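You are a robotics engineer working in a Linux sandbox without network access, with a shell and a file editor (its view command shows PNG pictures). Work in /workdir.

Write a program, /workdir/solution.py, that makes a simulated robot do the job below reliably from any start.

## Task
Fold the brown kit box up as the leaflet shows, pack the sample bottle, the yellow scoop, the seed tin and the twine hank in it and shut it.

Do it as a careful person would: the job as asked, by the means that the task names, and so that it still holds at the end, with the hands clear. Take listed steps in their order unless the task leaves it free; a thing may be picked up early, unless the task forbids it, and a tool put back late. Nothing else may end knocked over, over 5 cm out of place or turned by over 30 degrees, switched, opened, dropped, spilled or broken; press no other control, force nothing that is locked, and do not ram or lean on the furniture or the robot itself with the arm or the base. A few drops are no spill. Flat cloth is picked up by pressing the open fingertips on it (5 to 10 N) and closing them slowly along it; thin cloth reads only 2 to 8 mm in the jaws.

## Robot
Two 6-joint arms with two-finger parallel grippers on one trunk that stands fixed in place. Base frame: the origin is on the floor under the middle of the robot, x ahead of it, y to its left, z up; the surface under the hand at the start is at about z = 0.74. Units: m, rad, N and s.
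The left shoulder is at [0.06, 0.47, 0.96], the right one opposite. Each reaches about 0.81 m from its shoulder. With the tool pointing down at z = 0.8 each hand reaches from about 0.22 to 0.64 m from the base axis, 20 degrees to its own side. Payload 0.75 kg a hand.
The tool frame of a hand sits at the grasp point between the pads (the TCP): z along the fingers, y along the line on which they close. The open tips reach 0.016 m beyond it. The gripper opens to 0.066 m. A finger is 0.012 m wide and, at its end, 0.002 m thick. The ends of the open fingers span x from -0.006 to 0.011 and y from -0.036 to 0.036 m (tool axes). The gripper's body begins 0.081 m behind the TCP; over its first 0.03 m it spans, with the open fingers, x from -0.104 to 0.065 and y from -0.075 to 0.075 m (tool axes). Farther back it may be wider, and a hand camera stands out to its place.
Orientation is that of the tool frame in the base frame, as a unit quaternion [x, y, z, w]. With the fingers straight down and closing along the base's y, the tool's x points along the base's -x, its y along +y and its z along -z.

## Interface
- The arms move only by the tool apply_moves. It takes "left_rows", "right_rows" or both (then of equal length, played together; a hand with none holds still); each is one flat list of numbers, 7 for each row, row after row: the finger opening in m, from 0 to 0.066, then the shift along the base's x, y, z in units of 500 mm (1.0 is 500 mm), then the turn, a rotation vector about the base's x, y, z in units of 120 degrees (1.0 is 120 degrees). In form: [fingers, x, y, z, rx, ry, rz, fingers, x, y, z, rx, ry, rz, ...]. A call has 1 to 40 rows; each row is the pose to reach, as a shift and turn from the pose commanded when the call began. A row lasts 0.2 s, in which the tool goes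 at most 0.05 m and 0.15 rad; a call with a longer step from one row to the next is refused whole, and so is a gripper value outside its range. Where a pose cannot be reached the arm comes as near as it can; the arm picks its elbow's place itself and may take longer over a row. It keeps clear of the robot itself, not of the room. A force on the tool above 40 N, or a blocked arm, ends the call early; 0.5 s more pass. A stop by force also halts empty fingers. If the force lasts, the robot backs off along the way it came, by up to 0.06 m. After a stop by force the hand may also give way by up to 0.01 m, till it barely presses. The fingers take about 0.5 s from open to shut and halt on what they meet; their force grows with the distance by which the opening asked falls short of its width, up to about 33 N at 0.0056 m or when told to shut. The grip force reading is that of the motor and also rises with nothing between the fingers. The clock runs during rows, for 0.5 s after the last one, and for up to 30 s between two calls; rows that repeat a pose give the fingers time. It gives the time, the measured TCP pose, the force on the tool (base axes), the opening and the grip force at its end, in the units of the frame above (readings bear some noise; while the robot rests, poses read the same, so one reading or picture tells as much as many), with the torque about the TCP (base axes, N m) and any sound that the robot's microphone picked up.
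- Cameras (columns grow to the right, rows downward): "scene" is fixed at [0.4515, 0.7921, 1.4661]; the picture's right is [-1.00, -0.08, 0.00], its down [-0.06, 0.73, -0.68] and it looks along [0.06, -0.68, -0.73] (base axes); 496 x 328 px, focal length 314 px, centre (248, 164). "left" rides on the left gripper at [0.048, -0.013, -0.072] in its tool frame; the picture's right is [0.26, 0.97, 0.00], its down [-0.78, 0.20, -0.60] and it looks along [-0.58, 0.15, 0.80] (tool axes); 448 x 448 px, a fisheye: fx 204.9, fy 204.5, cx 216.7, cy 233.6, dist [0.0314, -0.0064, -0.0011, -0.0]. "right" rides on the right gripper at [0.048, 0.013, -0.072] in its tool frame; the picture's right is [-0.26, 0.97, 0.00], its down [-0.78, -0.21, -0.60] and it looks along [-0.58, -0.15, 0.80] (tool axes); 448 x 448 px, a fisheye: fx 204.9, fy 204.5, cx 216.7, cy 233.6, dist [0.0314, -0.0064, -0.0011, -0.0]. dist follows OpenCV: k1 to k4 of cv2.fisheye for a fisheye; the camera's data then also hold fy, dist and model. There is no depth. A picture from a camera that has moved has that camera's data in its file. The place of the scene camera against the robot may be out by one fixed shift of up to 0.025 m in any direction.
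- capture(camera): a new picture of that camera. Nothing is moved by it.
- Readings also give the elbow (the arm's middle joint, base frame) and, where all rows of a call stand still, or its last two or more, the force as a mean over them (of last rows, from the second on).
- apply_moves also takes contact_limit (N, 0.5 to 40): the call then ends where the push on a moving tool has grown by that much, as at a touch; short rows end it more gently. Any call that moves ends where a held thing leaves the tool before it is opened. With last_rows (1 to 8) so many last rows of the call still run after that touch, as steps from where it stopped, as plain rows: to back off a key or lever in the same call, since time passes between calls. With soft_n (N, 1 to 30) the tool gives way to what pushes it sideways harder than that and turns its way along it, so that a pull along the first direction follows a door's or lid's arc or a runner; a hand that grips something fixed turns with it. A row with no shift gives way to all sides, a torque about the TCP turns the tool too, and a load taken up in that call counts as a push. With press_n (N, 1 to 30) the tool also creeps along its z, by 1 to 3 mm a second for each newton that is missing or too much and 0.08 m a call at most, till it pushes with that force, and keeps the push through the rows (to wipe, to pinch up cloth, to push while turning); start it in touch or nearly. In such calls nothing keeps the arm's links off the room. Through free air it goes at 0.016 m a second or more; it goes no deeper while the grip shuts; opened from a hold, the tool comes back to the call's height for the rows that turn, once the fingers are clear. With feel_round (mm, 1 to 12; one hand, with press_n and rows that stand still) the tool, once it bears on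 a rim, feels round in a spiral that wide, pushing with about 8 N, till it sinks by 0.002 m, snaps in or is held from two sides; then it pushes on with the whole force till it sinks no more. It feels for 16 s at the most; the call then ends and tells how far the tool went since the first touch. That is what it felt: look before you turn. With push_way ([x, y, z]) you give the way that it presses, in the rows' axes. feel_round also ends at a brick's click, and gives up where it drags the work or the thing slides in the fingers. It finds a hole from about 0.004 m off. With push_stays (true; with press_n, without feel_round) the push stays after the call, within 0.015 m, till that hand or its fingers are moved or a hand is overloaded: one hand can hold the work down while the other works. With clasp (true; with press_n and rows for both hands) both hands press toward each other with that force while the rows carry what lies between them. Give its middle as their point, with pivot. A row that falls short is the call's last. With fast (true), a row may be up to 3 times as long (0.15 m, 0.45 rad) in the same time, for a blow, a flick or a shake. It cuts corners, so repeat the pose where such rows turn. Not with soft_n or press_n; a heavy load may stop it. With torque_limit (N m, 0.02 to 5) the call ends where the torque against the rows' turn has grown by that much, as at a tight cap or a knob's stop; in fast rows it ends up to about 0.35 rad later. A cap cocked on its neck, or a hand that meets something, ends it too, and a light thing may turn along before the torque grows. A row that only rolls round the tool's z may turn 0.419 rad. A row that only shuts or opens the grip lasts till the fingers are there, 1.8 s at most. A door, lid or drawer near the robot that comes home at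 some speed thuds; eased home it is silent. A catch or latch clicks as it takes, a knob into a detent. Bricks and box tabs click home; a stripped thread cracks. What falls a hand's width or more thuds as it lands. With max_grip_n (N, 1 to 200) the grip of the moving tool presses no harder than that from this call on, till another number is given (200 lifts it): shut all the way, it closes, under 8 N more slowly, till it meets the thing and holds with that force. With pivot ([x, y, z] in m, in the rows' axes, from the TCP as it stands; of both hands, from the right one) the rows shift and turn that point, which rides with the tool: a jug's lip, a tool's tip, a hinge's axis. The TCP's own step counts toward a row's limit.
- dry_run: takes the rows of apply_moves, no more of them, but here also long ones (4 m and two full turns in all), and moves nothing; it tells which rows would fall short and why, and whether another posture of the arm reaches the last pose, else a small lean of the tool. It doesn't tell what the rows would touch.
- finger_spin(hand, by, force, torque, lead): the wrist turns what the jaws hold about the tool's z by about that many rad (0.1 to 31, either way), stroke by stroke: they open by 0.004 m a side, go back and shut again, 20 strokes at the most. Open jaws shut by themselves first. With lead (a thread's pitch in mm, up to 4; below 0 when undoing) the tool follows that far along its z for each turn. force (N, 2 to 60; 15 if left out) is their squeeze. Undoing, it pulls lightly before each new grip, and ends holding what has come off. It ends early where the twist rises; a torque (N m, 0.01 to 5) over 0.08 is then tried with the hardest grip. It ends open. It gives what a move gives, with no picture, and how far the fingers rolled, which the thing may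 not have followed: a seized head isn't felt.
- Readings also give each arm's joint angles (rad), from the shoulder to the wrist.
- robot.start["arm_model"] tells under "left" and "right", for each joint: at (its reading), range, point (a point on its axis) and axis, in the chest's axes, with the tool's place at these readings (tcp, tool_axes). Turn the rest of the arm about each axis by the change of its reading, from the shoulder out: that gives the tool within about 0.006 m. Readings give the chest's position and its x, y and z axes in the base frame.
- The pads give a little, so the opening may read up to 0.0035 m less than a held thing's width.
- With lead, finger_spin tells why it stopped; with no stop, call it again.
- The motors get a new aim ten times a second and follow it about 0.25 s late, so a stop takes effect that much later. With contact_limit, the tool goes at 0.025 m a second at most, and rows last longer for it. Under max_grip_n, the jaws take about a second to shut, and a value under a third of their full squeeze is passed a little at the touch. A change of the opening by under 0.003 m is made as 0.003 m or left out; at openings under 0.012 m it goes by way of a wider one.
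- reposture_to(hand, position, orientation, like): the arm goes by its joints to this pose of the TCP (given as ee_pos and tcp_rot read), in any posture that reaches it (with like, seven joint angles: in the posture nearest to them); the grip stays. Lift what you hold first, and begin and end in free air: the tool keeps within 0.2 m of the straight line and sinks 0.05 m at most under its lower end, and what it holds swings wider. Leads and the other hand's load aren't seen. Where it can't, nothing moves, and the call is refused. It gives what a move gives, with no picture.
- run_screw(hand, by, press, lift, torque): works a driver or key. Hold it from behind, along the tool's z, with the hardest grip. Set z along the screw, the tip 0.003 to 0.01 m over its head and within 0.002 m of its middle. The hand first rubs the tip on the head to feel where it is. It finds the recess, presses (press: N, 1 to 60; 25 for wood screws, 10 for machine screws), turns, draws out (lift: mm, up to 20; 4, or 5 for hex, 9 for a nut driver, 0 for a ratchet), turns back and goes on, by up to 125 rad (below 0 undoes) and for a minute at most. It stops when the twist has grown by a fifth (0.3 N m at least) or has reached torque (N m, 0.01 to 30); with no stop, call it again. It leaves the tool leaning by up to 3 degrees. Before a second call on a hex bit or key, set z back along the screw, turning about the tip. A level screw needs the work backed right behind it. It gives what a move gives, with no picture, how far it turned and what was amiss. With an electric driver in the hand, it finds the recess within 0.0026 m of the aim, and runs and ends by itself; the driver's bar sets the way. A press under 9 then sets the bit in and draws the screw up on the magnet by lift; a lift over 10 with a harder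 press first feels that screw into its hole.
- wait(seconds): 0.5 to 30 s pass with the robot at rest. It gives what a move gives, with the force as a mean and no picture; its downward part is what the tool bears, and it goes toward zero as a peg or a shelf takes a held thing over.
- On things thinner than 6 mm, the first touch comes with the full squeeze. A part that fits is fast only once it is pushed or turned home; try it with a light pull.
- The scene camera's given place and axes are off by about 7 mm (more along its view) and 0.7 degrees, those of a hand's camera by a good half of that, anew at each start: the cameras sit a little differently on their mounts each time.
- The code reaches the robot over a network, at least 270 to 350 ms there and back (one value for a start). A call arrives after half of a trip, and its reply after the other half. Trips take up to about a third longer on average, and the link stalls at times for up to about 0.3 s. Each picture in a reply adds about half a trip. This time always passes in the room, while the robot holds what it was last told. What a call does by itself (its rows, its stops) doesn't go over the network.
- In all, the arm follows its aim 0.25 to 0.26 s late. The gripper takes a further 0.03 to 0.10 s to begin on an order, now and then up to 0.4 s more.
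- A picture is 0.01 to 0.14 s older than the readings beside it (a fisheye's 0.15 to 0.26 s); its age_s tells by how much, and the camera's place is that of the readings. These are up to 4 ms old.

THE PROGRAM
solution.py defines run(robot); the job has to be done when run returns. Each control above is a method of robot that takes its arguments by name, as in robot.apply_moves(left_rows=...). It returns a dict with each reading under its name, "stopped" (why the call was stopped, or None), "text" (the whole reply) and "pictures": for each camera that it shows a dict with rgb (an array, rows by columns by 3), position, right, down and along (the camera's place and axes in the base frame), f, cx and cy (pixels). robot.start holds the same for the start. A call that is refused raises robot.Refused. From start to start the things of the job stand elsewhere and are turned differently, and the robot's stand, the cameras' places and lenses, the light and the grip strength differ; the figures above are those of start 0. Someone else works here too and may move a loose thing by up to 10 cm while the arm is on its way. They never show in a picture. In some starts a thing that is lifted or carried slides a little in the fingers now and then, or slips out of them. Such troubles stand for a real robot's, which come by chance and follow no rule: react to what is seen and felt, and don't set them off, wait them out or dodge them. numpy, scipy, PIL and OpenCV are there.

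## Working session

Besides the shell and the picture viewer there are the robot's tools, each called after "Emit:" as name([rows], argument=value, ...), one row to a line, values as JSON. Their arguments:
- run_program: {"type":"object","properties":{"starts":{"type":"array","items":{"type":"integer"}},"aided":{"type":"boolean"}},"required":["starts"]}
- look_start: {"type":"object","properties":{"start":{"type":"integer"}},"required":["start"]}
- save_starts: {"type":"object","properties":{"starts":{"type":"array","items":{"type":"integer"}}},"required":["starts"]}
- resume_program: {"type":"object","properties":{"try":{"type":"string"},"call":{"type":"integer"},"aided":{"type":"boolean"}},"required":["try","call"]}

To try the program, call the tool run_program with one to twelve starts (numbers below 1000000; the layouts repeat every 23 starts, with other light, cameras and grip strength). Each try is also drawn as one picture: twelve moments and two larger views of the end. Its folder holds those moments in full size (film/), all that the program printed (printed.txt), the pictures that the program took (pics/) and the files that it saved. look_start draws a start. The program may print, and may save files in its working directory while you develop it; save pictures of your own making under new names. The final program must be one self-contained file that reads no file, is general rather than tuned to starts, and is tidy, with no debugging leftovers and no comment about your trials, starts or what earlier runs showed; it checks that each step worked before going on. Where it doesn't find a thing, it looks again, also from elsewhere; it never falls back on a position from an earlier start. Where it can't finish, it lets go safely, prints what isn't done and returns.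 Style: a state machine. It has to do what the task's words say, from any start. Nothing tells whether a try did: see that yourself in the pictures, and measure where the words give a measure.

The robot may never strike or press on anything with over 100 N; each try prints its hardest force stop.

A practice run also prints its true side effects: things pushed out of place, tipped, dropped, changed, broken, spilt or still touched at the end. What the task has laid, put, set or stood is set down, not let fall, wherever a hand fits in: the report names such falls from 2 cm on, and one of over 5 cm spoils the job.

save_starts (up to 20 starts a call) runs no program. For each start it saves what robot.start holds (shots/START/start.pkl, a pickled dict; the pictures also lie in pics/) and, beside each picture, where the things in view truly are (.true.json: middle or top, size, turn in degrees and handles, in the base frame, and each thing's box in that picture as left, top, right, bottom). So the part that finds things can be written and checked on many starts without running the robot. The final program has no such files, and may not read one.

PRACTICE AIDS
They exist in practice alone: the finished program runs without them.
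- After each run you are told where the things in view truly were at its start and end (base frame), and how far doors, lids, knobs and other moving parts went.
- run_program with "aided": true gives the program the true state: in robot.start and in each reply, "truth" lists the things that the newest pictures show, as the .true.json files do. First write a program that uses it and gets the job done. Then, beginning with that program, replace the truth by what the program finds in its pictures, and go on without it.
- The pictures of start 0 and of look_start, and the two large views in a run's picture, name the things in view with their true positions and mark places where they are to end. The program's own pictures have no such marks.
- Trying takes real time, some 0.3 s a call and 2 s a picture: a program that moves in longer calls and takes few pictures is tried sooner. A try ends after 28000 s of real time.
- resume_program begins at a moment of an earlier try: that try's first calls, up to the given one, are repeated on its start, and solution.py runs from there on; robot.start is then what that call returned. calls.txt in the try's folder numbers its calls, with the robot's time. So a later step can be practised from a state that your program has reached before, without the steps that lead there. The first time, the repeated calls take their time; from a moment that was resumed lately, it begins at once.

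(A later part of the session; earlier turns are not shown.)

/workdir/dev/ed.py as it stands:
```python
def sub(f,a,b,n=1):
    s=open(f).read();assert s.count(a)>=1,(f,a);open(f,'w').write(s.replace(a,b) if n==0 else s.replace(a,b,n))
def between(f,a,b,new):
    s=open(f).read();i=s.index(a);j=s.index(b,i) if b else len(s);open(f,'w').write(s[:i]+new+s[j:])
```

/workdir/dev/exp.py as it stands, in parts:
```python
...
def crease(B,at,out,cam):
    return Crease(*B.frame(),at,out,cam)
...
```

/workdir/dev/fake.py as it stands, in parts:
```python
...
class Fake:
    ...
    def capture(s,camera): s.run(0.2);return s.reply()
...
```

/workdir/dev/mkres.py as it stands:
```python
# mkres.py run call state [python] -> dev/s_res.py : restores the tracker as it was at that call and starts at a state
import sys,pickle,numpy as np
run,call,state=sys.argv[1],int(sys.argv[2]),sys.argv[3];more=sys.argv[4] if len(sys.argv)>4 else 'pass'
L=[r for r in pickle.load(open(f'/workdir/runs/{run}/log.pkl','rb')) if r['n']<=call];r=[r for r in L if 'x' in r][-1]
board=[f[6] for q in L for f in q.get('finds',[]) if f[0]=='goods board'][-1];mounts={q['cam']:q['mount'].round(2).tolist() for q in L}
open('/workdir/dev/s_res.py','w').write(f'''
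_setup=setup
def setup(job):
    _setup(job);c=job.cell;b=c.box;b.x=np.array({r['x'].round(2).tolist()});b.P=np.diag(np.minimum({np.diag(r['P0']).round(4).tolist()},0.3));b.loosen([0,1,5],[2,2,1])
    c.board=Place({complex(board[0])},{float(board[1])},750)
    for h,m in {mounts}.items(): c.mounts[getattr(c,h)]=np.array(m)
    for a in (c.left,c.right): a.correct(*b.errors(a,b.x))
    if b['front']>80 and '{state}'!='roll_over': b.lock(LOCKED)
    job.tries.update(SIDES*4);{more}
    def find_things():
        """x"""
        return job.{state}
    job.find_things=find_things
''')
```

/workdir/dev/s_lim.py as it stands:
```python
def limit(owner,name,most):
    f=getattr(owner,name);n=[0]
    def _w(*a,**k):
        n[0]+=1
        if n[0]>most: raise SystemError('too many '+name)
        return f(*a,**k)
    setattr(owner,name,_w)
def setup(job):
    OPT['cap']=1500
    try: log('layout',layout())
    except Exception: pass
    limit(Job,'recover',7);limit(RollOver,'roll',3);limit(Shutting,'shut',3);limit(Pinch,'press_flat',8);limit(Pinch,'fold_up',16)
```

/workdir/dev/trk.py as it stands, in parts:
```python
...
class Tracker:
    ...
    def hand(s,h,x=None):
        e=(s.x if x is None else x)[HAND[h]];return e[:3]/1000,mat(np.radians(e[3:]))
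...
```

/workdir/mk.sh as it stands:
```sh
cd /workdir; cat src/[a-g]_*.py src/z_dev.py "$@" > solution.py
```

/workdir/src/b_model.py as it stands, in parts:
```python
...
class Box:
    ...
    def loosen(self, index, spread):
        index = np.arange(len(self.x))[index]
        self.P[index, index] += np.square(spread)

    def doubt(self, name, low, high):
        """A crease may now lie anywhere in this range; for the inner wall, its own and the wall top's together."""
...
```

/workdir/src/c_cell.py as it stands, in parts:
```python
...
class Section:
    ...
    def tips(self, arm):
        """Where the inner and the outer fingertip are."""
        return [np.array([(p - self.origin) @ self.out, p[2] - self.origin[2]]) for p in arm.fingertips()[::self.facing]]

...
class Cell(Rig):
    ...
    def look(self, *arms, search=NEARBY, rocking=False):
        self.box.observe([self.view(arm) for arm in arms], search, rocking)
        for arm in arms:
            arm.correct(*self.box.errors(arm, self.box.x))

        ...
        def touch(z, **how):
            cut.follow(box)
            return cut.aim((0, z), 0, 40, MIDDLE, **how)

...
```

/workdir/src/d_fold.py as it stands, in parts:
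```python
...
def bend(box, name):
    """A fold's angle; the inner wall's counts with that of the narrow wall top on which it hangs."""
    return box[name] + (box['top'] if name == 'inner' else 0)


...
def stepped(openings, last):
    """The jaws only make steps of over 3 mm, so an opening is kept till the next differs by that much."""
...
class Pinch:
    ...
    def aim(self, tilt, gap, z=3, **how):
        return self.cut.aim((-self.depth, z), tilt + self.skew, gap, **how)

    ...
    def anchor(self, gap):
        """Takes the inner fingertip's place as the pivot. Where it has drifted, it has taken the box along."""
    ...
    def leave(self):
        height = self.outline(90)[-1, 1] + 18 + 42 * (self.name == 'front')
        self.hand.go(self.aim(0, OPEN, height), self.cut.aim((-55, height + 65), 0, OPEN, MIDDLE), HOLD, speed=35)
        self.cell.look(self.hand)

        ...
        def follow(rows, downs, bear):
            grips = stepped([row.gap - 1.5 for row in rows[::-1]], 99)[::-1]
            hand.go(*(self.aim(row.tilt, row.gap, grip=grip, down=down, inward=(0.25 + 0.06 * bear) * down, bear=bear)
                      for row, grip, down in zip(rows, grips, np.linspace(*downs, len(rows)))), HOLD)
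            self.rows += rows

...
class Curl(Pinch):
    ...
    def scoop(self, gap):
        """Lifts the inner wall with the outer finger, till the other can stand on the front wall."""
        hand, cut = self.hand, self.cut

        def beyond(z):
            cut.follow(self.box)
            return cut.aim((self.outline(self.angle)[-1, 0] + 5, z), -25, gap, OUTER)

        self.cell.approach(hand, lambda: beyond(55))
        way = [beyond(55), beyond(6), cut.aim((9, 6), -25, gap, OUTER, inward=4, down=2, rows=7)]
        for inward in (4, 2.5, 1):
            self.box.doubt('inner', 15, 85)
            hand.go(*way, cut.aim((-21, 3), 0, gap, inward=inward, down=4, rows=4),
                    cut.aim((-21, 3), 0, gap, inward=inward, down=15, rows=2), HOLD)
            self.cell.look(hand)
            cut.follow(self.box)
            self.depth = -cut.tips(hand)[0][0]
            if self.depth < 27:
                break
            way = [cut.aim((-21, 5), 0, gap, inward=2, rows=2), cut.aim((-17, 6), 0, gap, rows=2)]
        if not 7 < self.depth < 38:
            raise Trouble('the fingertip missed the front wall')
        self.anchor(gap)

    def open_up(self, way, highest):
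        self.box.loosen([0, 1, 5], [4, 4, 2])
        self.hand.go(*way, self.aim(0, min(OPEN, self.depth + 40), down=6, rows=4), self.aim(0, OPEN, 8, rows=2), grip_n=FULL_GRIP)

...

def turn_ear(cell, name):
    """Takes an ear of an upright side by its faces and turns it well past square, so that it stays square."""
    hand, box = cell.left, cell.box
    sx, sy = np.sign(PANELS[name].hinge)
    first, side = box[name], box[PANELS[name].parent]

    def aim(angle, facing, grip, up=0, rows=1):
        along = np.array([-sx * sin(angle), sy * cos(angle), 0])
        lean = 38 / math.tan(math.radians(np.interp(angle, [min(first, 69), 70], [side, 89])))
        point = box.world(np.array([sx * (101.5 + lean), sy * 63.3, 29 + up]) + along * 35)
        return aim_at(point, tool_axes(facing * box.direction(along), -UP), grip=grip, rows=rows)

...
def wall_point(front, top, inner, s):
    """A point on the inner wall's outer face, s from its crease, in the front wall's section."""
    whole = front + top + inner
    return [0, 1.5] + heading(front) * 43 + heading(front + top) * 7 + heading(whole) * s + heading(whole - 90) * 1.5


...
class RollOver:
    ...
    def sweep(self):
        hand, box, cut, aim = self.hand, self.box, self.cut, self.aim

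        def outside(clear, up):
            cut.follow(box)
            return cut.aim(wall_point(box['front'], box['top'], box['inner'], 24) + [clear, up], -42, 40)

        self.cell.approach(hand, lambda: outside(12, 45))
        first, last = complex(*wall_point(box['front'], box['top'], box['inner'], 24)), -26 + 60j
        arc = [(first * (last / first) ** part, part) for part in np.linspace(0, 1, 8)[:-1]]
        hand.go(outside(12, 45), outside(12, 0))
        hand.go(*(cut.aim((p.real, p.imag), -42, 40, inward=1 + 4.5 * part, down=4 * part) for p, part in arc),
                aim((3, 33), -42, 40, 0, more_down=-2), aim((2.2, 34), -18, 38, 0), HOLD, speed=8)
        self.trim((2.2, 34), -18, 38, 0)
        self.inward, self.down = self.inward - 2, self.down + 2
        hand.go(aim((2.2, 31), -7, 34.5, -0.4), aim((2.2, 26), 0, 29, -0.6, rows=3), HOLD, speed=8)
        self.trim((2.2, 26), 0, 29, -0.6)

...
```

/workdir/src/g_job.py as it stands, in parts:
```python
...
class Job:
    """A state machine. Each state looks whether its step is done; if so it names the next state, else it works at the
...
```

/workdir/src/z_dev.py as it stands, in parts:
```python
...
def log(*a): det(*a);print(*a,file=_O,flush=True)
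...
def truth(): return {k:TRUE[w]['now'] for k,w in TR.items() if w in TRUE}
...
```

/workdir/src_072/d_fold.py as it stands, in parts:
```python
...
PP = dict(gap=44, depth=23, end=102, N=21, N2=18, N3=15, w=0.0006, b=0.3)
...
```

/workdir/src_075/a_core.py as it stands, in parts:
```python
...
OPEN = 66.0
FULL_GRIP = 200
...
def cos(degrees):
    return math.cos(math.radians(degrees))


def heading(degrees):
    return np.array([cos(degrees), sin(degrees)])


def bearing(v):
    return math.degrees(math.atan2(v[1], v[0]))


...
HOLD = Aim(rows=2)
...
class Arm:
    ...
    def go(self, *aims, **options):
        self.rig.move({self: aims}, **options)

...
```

```bash
cd /workdir && python - <<'EOF'
import sys;sys.path.insert(0,'dev')
from ed import *
f='src/d_fold.py'
between(f,'    def open_up(self','def turn_ear','''    def stand_up(self):
        """Shuts the jaws till the inner wall stands upright against the outer finger."""
        gap = self.depth + 8
        self.box.doubt('inner', 75, 100)
        self.hand.go(self.aim(0, self.hand.aim.grip, down=21, inward=6), self.aim(0, gap + 1, down=21, inward=7, rows=4), HOLD)
        self.cell.look(self.hand)
        self.cut.follow(self.box)
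        self.depth = -self.cut.tips(self.hand)[0][0]
        self.anchor(gap + 1)

    def wring(self, end, inner):
        """The outer fingertip wipes hard over the inner wall, close to its crease."""
        def row(angle):
            depth = self.depth + np.interp(angle, [140, 170], [0, 15])
            tip = wall_point(0, angle - inner, inner, np.interp(angle, [110, 170], [14, 20])) + [depth - 43, -3]
            tilt = min(angle - 90, bearing(tip), 44)
            return (-depth, 3), tilt + self.skew, tip @ heading(angle - 90) / cos(angle - 90 - tilt)

        angles = np.linspace(90, end, int(end - 86) // 4)
        self.rows = rows = [row(angle) for angle in angles]
        grips = stepped([gap - 6 for *_, gap in rows[::-1]], 99)[::-1]
        self.box.doubt('inner', 35, 105)
        self.box.loosen([0, 1, 5], [4, 4, 2])
        self.hand.go(*(self.cut.aim(*row, grip=grip, down=22 - 6 * late, inward=13, bear=0.7 * late - 1)
                       for row, grip, late in zip(rows, grips, np.interp(angles, [127, 160], [0, 1]))), HOLD, grip_n=25)
        if PP.get('peek'):
            self.cell.robot.capture(camera='left')
            log('peak', {k: round(v) for k, v in truth().items() if k in ('front', 'top', 'inner')}, round(end))
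        self.depth = -rows[-1][0][0]
        self.anchor(self.hand.gap)
        self.depth = -rows[0][0][0]
        self.hand.go(*(self.cut.aim(point, tilt, gap + 3, down=12, inward=3) for point, tilt, gap in rows[:0:-2]),
                     self.aim(0, min(OPEN, self.depth + 40), down=6, rows=5), self.aim(0, OPEN, 8, rows=2), grip_n=FULL_GRIP)

    def curl(self):
        self.scoop(42)
        self.stand_up()
        inner = truth()['inner']
        self.wring(np.clip(PP.get('base', 94) + inner, 110, 170), inner)
        self.leave()


''')
sub(f,"""            return cut.aim(wall_point(box['front'], box['top'], box['inner'], 24) + [clear, up], -42, 40)
""","""            return cut.aim(touch() + [clear, up], -42, 40)
""")
sub(f,"""        def outside(clear, up):""","""        def touch():
            return wall_point(box['front'], box['top'], box['inner'], np.interp(bend(box, 'inner'), [62, 82], [24, PP.get('s0', 16)]))

        def outside(clear, up):""")
sub(f,"complex(*wall_point(box['front'], box['top'], box['inner'], 24)), -26 + 60j","complex(*touch()), -26 + PP.get('zl', 60) * 1j")
sub(f,"down=4 * part)","down=PP.get('d0', 0) * (1 - part) + 4 * part)")
sub(f,"(-21, 3)","(-20, 3)",0)
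EOF
cd fk; sed -i "s/^CASES=.*/CASES=[(55,2,.8),(47,25,1.05),(48,38,1.2),(42,48,1.3),(38,38,1.25),(56,33,1.1)]/" n9.py; time python n9.py "study([dict(side=86,**k) for k in [{},dict(s0=12),dict(d0=4),dict(zl=55),dict(zl=55,s0=12,d0=3)]],range(12))"; python n10.py "study([dict(upto=1),dict(upto=1,rat=1.05),dict(upto=1,rat=1.2)],range(8))"
```

```text
7 55/2:ok^97 47/25:ok^93 48/38:rok^95 42/48:rF45T41I59^73 38/38:2F48T38I63^71 56/33:rF89T69I105^92!! 55/2:ok^96 47/25:ok^93 48/38:ok^92 42/48:rF89T75I103^76 38/38:2F48T38I63^73 56/33:ok^93 F32 t41 {'side': 86}
7 55/2:ok^97 47/25:ok^93 48/38:rok^95 42/48:rF45T41I59^72 38/38:2F48T37I63^72 56/33:rF89T68I105^92!! 55/2:ok^96 47/25:ok^93 48/38:ok^93 42/48:rF89T75I103^76 38/38:2F48T38I63^73 56/33:ok^93 F32 t41 {'side': 86, 's0': 12}
7 55/2:ok^96 47/25:ok^93 48/38:ok^92 42/48:2rF45T41I60^76 38/38:2F48T37I63^71 56/33:rF89T68I105^92!! 55/2:ok^96 47/25:ok^93 48/38:ok^92 42/48:rF89T75I103^76 38/38:2F48T38I63^73 56/33:ok^92 F31 t41 {'side': 86, 'd0': 4}
7 55/2:ok^97 47/25:ok^93 48/38:rok^95 42/48:2rF45T41I59^77 38/38:2F48T37I63^71 56/33:rF89T68I106^92!! 55/2:ok^96 47/25:ok^93 48/38:ok^93 42/48:rF89T75I103^76 38/38:2F48T38I63^73 56/33:ok^93 F32 t43 {'side': 86, 'zl': 55}
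7 55/2:ok^96 47/25:ok^93 48/38:ok^92 42/48:rF45T41I59^72 38/38:2F48T38I63^71 56/33:rF89T68I107^92!! 55/2:ok^96 47/25:ok^93 48/38:ok^93 42/48:2rF89T75I103^77 38/38:2F48T38I63^73 56/33:ok^92 F32 t42 {'side': 86, 'zl': 55, 's0': 12, 'd0': 3}
0 0.8:T24I-0>T56I0 1.0:T23I0>T55I0 1.15:T-0I22>T49I37 1.25:T-0I24>T50I40 1.35:T-0I24>T38I60 1.45:T-0I24>T27I57 0.8:T23I0>T56I0 1.0:T25I0>T56I0 F32 t60 {'upto': 1}
0 1.05:T22I-0>T55I0 1.05:T23I0>T55I0 1.05:T22I0>T54I0 1.05:T21I0>T53I0 1.05:T23I1>T54I1 1.05:T22I0>T54I0 1.05:T8I12>T57I25 1.05:T24I0>T56I1 F32 t62 {'upto': 1, 'rat': 1.05}
0 1.2:T-0I22>T29I41 1.2:T-0I22>T46I40 1.2:T-0I22>T49I39 1.2:T-0I24>T51I40 1.2:T-0I23>T53I41 1.2:T-0I23>T47I40 1.2:T-0I23>T52I40 1.2:T-0I24>T49I40 F33 t58 {'upto': 1, 'rat': 1.2}
real	1m40.277s
user	3m12.773s
sys	0m0.310s
```

```bash
cd /workdir && cat > dev/s_front.py <<'EOF'
PP['peek']=1
def _stop(s): raise SystemError('front done')
_stop.__name__='turn_back_ears';Job.turn_back_ears=_stop
EOF
grep -h "^curl" runs/075_start{55,60,59}/out.txt runs/074_start{52,46}/out.txt; python dev/mkres.py 074_start53 156 raise_front && bash mk.sh dev/s_lim.py dev/s_res.py dev/s_front.py
```

```text
curl inner c199 t416+38 T=55(-21) 
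curl inner c145 t314+31 T=42(-6) I=20 
curl inner c152 t320+31 T=45(+4) I=14(-7) 
curl inner c173 t352+32 T=38 I=23 
curl inner c151 t319+29 T=42(-5) I=20(+4) 
```

Emit:
resume_program(try="074_start53", call=156, aided=true)

```text
start 53: the program ran to its end; ended at 428 s after 50 calls; force stops 0; side effects: kit flap is still touched; picture: runs/076_start53/film.png
truly, at the start (base frame, m): brown kit box middle [0.306, 0.214, 0.741], turned 30.0 degrees; sample bottle middle [0.478, -0.252, 0.759], turned -177.0 degrees; brown kit box inside top [0.305, 0.215, 0.743], turned 30.0 degrees; yellow scoop middle [0.371, -0.257, 0.759], turned -177.0 degrees; seed tin middle [0.482, -0.166, 0.759], turned -177.0 degrees; twine hank middle [0.372, -0.172, 0.759], turned -177.0 degrees; brown kit box wall top middle [0.363, 0.116, 0.741], turned to -0.0 degrees (shut 90.0, open 0.0); brown kit box inner wall middle [0.376, 0.095, 0.741], turned to -0.0 degrees (shut 90.0, open 0.0); brown kit box front wall middle [0.351, 0.138, 0.741], turned to -0.0 degrees (shut 90.0, open 0.0); brown kit box left front ear middle [0.246, 0.074, 0.741], turned to -0.0 degrees (shut 90.0, open 0.0); brown kit box left side middle [0.2, 0.152, 0.741], turned to 0.0 degrees (shut 90.0, open 0.0); brown kit box right front ear middle [0.458, 0.198, 0.741], turned to -0.0 degrees (shut 90.0, open 0.0); brown kit box right side middle [0.413, 0.276, 0.741], turned to 0.0 degrees (shut 90.0, open 0.0); brown kit box back wall middle [0.262, 0.29, 0.741], turned to -0.0 degrees (shut 90.0, open 0.0); goods board middle [0.429, -0.209, 0.748], turned -177.0 degrees; brown kit box left back ear middle [0.156, 0.228, 0.741], turned to 0.0 degrees (shut 90.0, open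 0.0)
truly, at the end (base frame, m): brown kit box middle [0.443, 0.343, 0.742], turned 155.0 degrees; sample bottle middle [0.478, -0.252, 0.759], turned -177.0 degrees; brown kit box inside top [0.442, 0.342, 0.743], turned 155.0 degrees; yellow scoop middle [0.371, -0.257, 0.759], turned -177.0 degrees; seed tin middle [0.482, -0.166, 0.759], turned -177.0 degrees; twine hank middle [0.372, -0.172, 0.759], turned -177.0 degrees; brown kit box lid flap middle [0.338, 0.117, 0.741], turned to -0.0 degrees (shut 90.0, open 0.0); brown kit box wall top middle [0.47, 0.401, 0.785], turned to 82.3 degrees (shut 90.0, open 0.0); brown kit box lid middle [0.371, 0.188, 0.742], turned to -0.0 degrees (shut 90.0, open 0.0); brown kit box inner wall middle [0.468, 0.397, 0.764], turned to 96.7 degrees (shut 90.0, open 0.0); brown kit box front wall middle [0.471, 0.404, 0.763], turned to 89.4 degrees (shut 90.0, open 0.0); brown kit box right lid wing middle [0.267, 0.234, 0.742], turned to 0.1 degrees (shut 90.0, open 0.0); brown kit box left lid wing middle [0.472, 0.138, 0.742], turned to 0.1 degrees (shut 90.0, open 0.0); brown kit box left side middle [0.535, 0.3, 0.763], turned to 90.0 degrees (shut 90.0, open 0.0); brown kit box right side middle [0.351, 0.386, 0.763], turned to 90.0 degrees (shut 90.0, open 0.0); brown kit box back wall middle [0.406, 0.263, 0.742], turned to -0.0 degrees (shut 90.0, open 0.0)
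truly, parts that move: brown kit box wall top turns from 90 (shut) to 0 (open) degrees: -0 at the start, -0 to 115.9 on the way, 82.3 at the end; brown kit box inner wall turns from 90 (shut) to 0 (open) degrees: -0 at the start, -0.1 to 109.3 on the way, 96.7 at the end; brown kit box front wall turns from 90 (shut) to 0 (open) degrees: -0 at the start, -0 to 90.8 on the way, 89.4 at the end; brown kit box left front ear turns from 90 (shut) to 0 (open) degrees: -0 at the start, -72.5 to 157.8 on the way, 89.5 at the end; brown kit box left side turns from 90 (shut) to 0 (open) degrees: 0 at the start, 0 to 159.1 on the way, 90 at the end; brown kit box right front ear turns from 90 (shut) to 0 (open) degrees: -0 at the start, -74.4 to 158.8 on the way, 89.5 at the end; brown kit box right side turns from 90 (shut) to 0 (open) degrees: 0 at the start, 0 to 159.6 on the way, 90 at the end; brown kit box back wall turns from 90 (shut) to 0 (open) degrees: -0 at the start, -0.8 to 0.2 on the way, -0 at the end
```

```bash
cd /workdir && cat runs/076_start53/out.txt; sed -n '/scoop/,/^curl/p' runs/076_start53/det.txt | cut -c1-130; grep -A14 -m1 " sweep" runs/076_start53/det.txt | cut -c1-120
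```

```text
peak {'front': 0, 'top': 116, 'inner': 43} 159
curl inner c4 t334+30 T=62(-20) I=34(+23) ls=90 
fold_up front psi75 r413 c19 t364+37 F=45(+7) 
  ! heard: click, click
roll  c37 t402+26 F=89 T=82 I=97 lfe=90(-4) ls=90 
ABORT front done
end t427 F=89 T=82 I=97 rs=90 rfe=90 lfe=90 ls=90 ttle:-283,524,19,28 coop:-188,574,19,28  tin:-250,445,19,28 hank:-153,497,19,28
   c5 scoop l 7,-26,132 8,-92,131 e0 F14/-2 g65.7/66/0 
   c7 scoop l 2,-118,73 2,-156,56 e3 F8/3 g41.6/42/0 
 #1 scoop  442,347,155 d1,6,0 t0 T=4(+12) I=24(-15) 0.1s
   c9 scoop l -0,-80,2.8 -0,-123,1.9 e9 F19/19 g43.6/42/6 
 #2 scoop  444,346,155 d3,4,0 t0 T=18(+18) I=54(-20) ls=90 0.3s
   c11 scoop l 0,-90,3.0 0,-132,3.0 e1 F17/14 g42.0/42/1 
 #3 scoop  442,345,155 d1,3,0 t0 T=15(+12) I=49(-18) ls=90(+7) 0.3s
   c13 stand_up l -1,-92,2.2 -1,-120,2.2 e1 F22/21 g28.2/27/4 
 #4 stand_up  441,346,155 d0,4,0 t0 T=18(+13) I=65(-16) rs=90(+7) 0.2s
   c15 wring l -1,-87,2.2 -1,-96,11 e4 F23/15 g12.0/12/0 
peak {'front': 0, 'top': 116, 'inner': 43} 159
   c17 wring l -1,-98,7 -1,-164,7 e1 F8/-8 g66.0/66/0 
   c18 leave l -3,-26,133 -3,-92,133 e3 F15/-3 g66.0/66/0 
 #5 leave  443,346,155 d2,4,0 t0 T=62(-20) I=34(+23) lfe=84(+6) 0.4s
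curl inner c4 t334+30 T=62(-20) I=34(+23) ls=90 
   c38 sweep l 2,-92,96 2,-121,69 e3 F17/2 g39.8/40/0 
 #11 sweep  445,349,155 d4,7,0 t0 T=63(-9) I=34(+10) 0.1s
   c40 sweep l -1,-95,52 -1,-124,25 e2 F15/4 g39.8/40/0 
   c41 sweep l 1,-28,41 1,-64,29 e7 F8/-3 g37.8/38/2 
   c42 trim l 1,-28,41 1,-64,29 e7 F4/-4 g38.0/38/2 
   c43 sweep l -1,-38,26 -1,-65,26 e3 F8/2 g27.3/29/1 
   c44 trim l -1,-38,26 -1,-66,26 e2 F4/2 g27.6/29/2 
   c45 squeeze_home l 1,-39,4.7 1,-70,9 e2 F5/4 g31.2/30/2 
   c46 squeeze_home l 0,-57,9 0,-65,9 e1 F14/-4 g8.3/0/24 
   c47 squeeze_home l -1,-57,8 -1,-66,9 e4 F8/3 g8.8/0/26 
  ! heard: click, click
   c48 roll l -3,-35,12 -3,-100,18 e3 F7/-7 g66.0/66/0 
   c49 roll l -2,-16,111 -2,-82,111 e3 F8/-8 g66.0/66/0 
 #12 roll  446,347,155 d3,4,0 t0 F=89 T=82 I=97 ls=90 lfe=90(-4) 0.1s
roll  c37 t402+26 F=89 T=82 I=97 lfe=90(-4) ls=90 
```

```bash
cd /workdir && sed -i "s/np.clip(PP.get('base', 94) + inner, 110, 170)/np.clip(PP.get('base', 98) + 0.65 * inner, 110, 170)/" src/d_fold.py && python dev/mkres.py 075_start54 164 raise_front && bash mk.sh dev/s_lim.py dev/s_res.py dev/s_front.py
```

```text
(no output)
```

Emit:
resume_program(try="075_start54", call=164, aided=true)

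```text
start 54: the program ran to its end; ended at 447 s after 54 calls; force stops 0; side effects: kit flap is still touched; picture: runs/077_start54/film.png
truly, at the start (base frame, m): brown kit box middle [0.485, 0.174, 0.741], turned -22.0 degrees; sample bottle middle [0.558, -0.217, 0.759], turned -115.0 degrees; brown kit box inside top [0.485, 0.176, 0.743], turned -22.0 degrees; yellow scoop middle [0.514, -0.314, 0.759], turned -115.0 degrees; seed tin middle [0.484, -0.174, 0.759], turned -115.0 degrees; twine hank middle [0.438, -0.274, 0.759], turned -115.0 degrees; goods board middle [0.498, -0.241, 0.748], turned -115.0 degrees; brown kit box left front ear middle [0.337, 0.136, 0.741], turned to -0.0 degrees (shut 90.0, open 0.0); brown kit box inner wall middle [0.434, 0.046, 0.741], turned to -0.0 degrees (shut 90.0, open 0.0); brown kit box wall top middle [0.443, 0.069, 0.741], turned to -0.0 degrees (shut 90.0, open 0.0); brown kit box front wall middle [0.452, 0.092, 0.741], turned to -0.0 degrees (shut 90.0, open 0.0); brown kit box left side middle [0.37, 0.22, 0.741], turned to 0.0 degrees (shut 90.0, open 0.0); brown kit box right front ear middle [0.566, 0.045, 0.741], turned to -0.0 degrees (shut 90.0, open 0.0); brown kit box left back ear middle [0.403, 0.301, 0.741], turned to 0.0 degrees (shut 90.0, open 0.0); brown kit box back wall middle [0.517, 0.256, 0.741], turned to -0.0 degrees (shut 90.0, open 0.0)
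truly, at the end (base frame, m): brown kit box middle [0.449, 0.337, 0.742], turned 154.0 degrees; sample bottle middle [0.558, -0.217, 0.759], turned -115.0 degrees; brown kit box inside top [0.448, 0.335, 0.743], turned 154.0 degrees; yellow scoop middle [0.514, -0.314, 0.759], turned -115.0 degrees; seed tin middle [0.484, -0.174, 0.759], turned -115.0 degrees; twine hank middle [0.438, -0.274, 0.759], turned -115.0 degrees; brown kit box lid flap middle [0.34, 0.111, 0.741], turned to -0.0 degrees (shut 90.0, open 0.0); brown kit box wall top middle [0.476, 0.394, 0.785], turned to 82.2 degrees (shut 90.0, open 0.0); brown kit box lid middle [0.374, 0.182, 0.741], turned to -0.0 degrees (shut 90.0, open 0.0); brown kit box inner wall middle [0.475, 0.39, 0.764], turned to 96.8 degrees (shut 90.0, open 0.0); brown kit box front wall middle [0.478, 0.397, 0.763], turned to 89.4 degrees (shut 90.0, open 0.0); brown kit box right lid wing middle [0.271, 0.229, 0.742], turned to 0.3 degrees (shut 90.0, open 0.0); brown kit box left lid wing middle [0.475, 0.131, 0.742], turned to 0.0 degrees (shut 90.0, open 0.0); brown kit box left side middle [0.54, 0.293, 0.763], turned to 89.8 degrees (shut 90.0, open 0.0); brown kit box right side middle [0.357, 0.381, 0.763], turned to 90.0 degrees (shut 90.0, open 0.0); brown kit box back wall middle [0.41, 0.257, 0.742], turned to 0.0 degrees (shut 90.0, open 0.0)
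truly, parts that move: brown kit box left front ear turns from 90 (shut) to 0 (open) degrees: -0 at the start, -40.9 to 159.9 on the way, 89.5 at the end; brown kit box inner wall turns from 90 (shut) to 0 (open) degrees: -0 at the start, -0.2 to 108.5 on the way, 96.8 at the end; brown kit box wall top turns from 90 (shut) to 0 (open) degrees: -0 at the start, -0 to 121.2 on the way, 82.2 at the end; brown kit box front wall turns from 90 (shut) to 0 (open) degrees: -0 at the start, -0 to 90.7 on the way, 89.4 at the end; brown kit box left side turns from 90 (shut) to 0 (open) degrees: 0 at the start, 0 to 153 on the way, 89.8 at the end; brown kit box right front ear turns from 90 (shut) to 0 (open) degrees: -0 at the start, -76.3 to 160.2 on the way, 89.5 at the end; brown kit box left back ear turns from 90 (shut) to 0 (open) degrees: 0 at the start, -41.3 to 0.1 on the way, -22.5 at the end; brown kit box back wall turns from 90 (shut) to 0 (open) degrees: -0 at the start, -0.9 to 0.1 on the way, 0 at the end
```

```bash
cd /workdir && cat runs/077_start54/out.txt | cut -c1-100; sed -n '/scoop/,/^curl/p' runs/077_start54/det.txt | cut -c1-130;  python dev/mkres.py 075_start55 199 raise_front "PP['base']=116" && bash mk.sh dev/s_lim.py dev/s_res.py dev/s_front.py
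```

```text
peak {'front': 0, 'top': 121, 'inner': 31} 134
curl inner c4 t350+32 T=64(-24) I=29(+27) ls=89 
fold_up front psi75 r415 c21 t381+40 F=45(+6) 
  ! heard: click, click
roll  c41 t421+26 F=89 T=82 I=97 rfe=90 
ABORT front done
end t446 F=89 T=82 I=97 rs=90 rfe=90 lfe=90 ls=90 ttle:-341,450,19,-89 coop:-344,557,19,-89  tin:-25
   c5 scoop l 6,-29,132 6,-95,132 e0 F16/-4 g65.9/66/0 
   c7 scoop l 0,-119,73 -0,-157,56 e2 F6/5 g41.8/42/0 
 #1 scoop  444,336,155 d-4,-1,1 t0 0.1s
   c9 scoop l 1,-80,2.3 1,-125,1.6 e8 F20/20 g44.3/42/5 
 #2 scoop  443,335,155 d-5,-2,1 t0 T=25 I=45(-4) ls=89 0.3s
   c11 scoop l -0,-92,2.1 -0,-134,2.2 e3 F15/12 g41.8/42/0 
 #3 scoop  443,335,155 d-5,-2,1 t0 T=22 I=40 0.3s
   c13 stand_up l -1,-92,1.7 -1,-119,1.7 e0 F24/22 g26.8/26/1 
 #4 stand_up  443,335,155 d-5,-2,1 t0 T=26 I=56 0.2s
  ! stopped in row 13 (left hand): the held thing left the tool; the commanded pose is now the
   c16 press_again r -13,245,4.6 17,245,4.7 e2 F24/23 g30.1/30/0 
   c17 wring l -0,-93,2.3 -0,-100,10 e3 F29/26 g10.4/13/0 
peak {'front': 0, 'top': 121, 'inner': 31} 134
   c19 wring l 1,-92,4.5 1,-158,4.1 e3 F8/-7 g65.9/66/0 
   c20 leave l 2,-20,126 2,-86,126 e5 F11/-5 g65.9/66/0 
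 #5 leave  444,334,155 d-4,-3,1 t0 T=64(-24) I=29(+27) 0.4s
curl inner c4 t350+32 T=64(-24) I=29(+27) ls=89 
```

Emit:
resume_program(try="075_start55", call=199, aided=true)

```text
start 55: the program ran to its end; ended at 514 s after 49 calls; force stops 3, the hardest at 53 N; side effects: kit flap is still touched; picture: runs/078_start55/film.png
truly, at the start (base frame, m): brown kit box middle [0.445, 0.305, 0.741], turned -176.0 degrees; sample bottle middle [0.399, -0.105, 0.759], turned -109.0 degrees; brown kit box inside top [0.445, 0.303, 0.743], turned -176.0 degrees; yellow scoop middle [0.364, -0.205, 0.759], turned -109.0 degrees; seed tin middle [0.322, -0.069, 0.759], turned -109.0 degrees; twine hank middle [0.286, -0.173, 0.759], turned -109.0 degrees; brown kit box right back ear middle [0.329, 0.209, 0.741], turned to 0.0 degrees (shut 90.0, open 0.0); brown kit box back wall middle [0.452, 0.217, 0.741], turned to -0.0 degrees (shut 90.0, open 0.0); brown kit box right lid wing middle [0.345, 0.123, 0.741], turned to 0.0 degrees (shut 90.0, open 0.0); brown kit box right side middle [0.322, 0.296, 0.741], turned to 0.0 degrees (shut 90.0, open 0.0); brown kit box lid middle [0.458, 0.134, 0.741], turned to -0.0 degrees (shut 90.0, open 0.0); brown kit box lid flap middle [0.463, 0.056, 0.741], turned to 0.0 degrees (shut 90.0, open 0.0); goods board middle [0.342, -0.134, 0.748], turned -109.0 degrees; brown kit box right front ear middle [0.316, 0.386, 0.741], turned to -0.0 degrees (shut 90.0, open 0.0); brown kit box front wall middle [0.439, 0.393, 0.741], turned to -0.0 degrees (shut 90.0, open 0.0); brown kit box left back ear middle [0.574, 0.226, 0.741], turned to 0.0 degrees (shut 90.0, open 0.0)
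truly, at the end (base frame, m): brown kit box middle [0.45, 0.337, 0.742], turned 154.0 degrees; sample bottle middle [0.399, -0.105, 0.759], turned -109.0 degrees; brown kit box inside top [0.449, 0.335, 0.743], turned 154.0 degrees; yellow scoop middle [0.364, -0.205, 0.759], turned -109.0 degrees; brown kit box lid flap middle [0.341, 0.112, 0.741], turned to 0.0 degrees (shut 90.0, open 0.0); brown kit box wall top middle [0.478, 0.394, 0.785], turned to 80.9 degrees (shut 90.0, open 0.0); brown kit box lid middle [0.376, 0.183, 0.742], turned to -0.2 degrees (shut 90.0, open 0.0); brown kit box inner wall middle [0.476, 0.391, 0.764], turned to 98.0 degrees (shut 90.0, open 0.0); brown kit box front wall middle [0.479, 0.397, 0.763], turned to 89.4 degrees (shut 90.0, open 0.0); brown kit box left lid wing middle [0.476, 0.131, 0.742], turned to 0.4 degrees (shut 90.0, open 0.0); brown kit box right lid wing middle [0.273, 0.229, 0.742], turned to 0.1 degrees (shut 90.0, open 0.0); brown kit box left side middle [0.542, 0.293, 0.763], turned to 88.7 degrees (shut 90.0, open 0.0); brown kit box right side middle [0.359, 0.381, 0.763], turned to 90.3 degrees (shut 90.0, open 0.0); brown kit box back wall middle [0.412, 0.257, 0.742], turned to 0.1 degrees (shut 90.0, open 0.0); brown kit box right back ear middle [0.31, 0.313, 0.763], turned to -36.0 degrees (shut 90.0, open 0.0); goods board middle [0.342, -0.134, 0.748], turned -109.0 degrees
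truly, parts that move: brown kit box right back ear turns from 90 (shut) to 0 (open) degrees: 0 at the start, -75.9 to 0 on the way, -36 at the end; brown kit box back wall turns from 90 (shut) to 0 (open) degrees: -0 at the start, -1.4 to 0.2 on the way, 0.1 at the end; brown kit box right lid wing turns from 90 (shut) to 0 (open) degrees: 0 at the start, 0 to 0.1 on the way, 0.1 at the end; brown kit box right side turns from 90 (shut) to 0 (open) degrees: 0 at the start, 0 to 160.1 on the way, 90.3 at the end; brown kit box lid turns from 90 (shut) to 0 (open) degrees: -0 at the start, -0.7 to 0.3 on the way, -0.2 at the end; brown kit box lid flap turns from 90 (shut) to 0 (open) degrees: 0 at the start, 0 to 1.9 on the way, 0 at the end; brown kit box right front ear turns from 90 (shut) to 0 (open) degrees: -0 at the start, -75.9 to 158.5 on the way, 89.6 at the end; brown kit box front wall turns from 90 (shut) to 0 (open) degrees: -0 at the start, -0 to 90.6 on the way, 89.4 at the end
```

```bash
cd /workdir && cat runs/078_start55/out.txt | cut -c1-100; sed -n '/scoop/,/^curl/p' runs/078_start55/det.txt | cut -c1-130
```

```text
peak {'front': 0, 'top': 132, 'inner': 4} 126
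curl inner c4 t423+28 T=72(-20) ls=88 
fold_up front psi74 r414 c19 t451+36 F=43 
  ! heard: click, click
roll  c36 t487+26 F=89 T=81 I=98 rfe=90 lfe=90 
ABORT front done
end t513 F=89 T=81 I=98 rs=90 rfe=90 lfe=90 ls=89 ttle:-148,420,19,-83 coop:-160,525,19,-83  tin:-63
   c5 scoop l 7,-22,131 7,-88,131 e0 F15/-4 g66.1/66/0 
   c7 scoop l 1,-118,72 1,-156,54 e2 F9/2 g41.9/42/0 
 #1 scoop  443,340,155 d-7,3,1 t0 T=21(-12) I=4(+11) 0.1s
   c9 scoop l 1,-81,2.2 1,-125,1.5 e7 F18/18 g43.4/42/4 
 #2 scoop  443,339,154 d-7,2,0 t0 T=52(-14) I=14(+14) ls=88 0.3s
   c11 scoop l 1,-91,0.4 1,-133,0.5 e3 F11/10 g41.9/42/0 
 #3 scoop  442,339,155 d-8,2,1 t0 F=0 T=49(-11) I=11(+9) 0.3s
   c13 stand_up l -1,-92,1.1 -1,-118,1.1 e0 F23/22 g26.6/27/0 
 #4 stand_up  442,339,155 d-8,2,1 t0 T=65(-14) I=15(+12) rs=90(+6) 0.2s
   c15 wring l -1,-96,2.3 -0,-104,8 e2 F26/20 g10.3/11/0 
peak {'front': 0, 'top': 132, 'inner': 4} 126
   c17 wring l -1,-96,7 -2,-162,7 e1 F8/-8 g66.1/66/0 
   c18 leave l -1,-24,130 -1,-90,130 e2 F14/-5 g66.1/66/0 
 #5 leave  444,339,155 d-6,2,1 t0 T=72(-20) I=2(+21) 0.4s
curl inner c4 t423+28 T=72(-20) ls=88 
```

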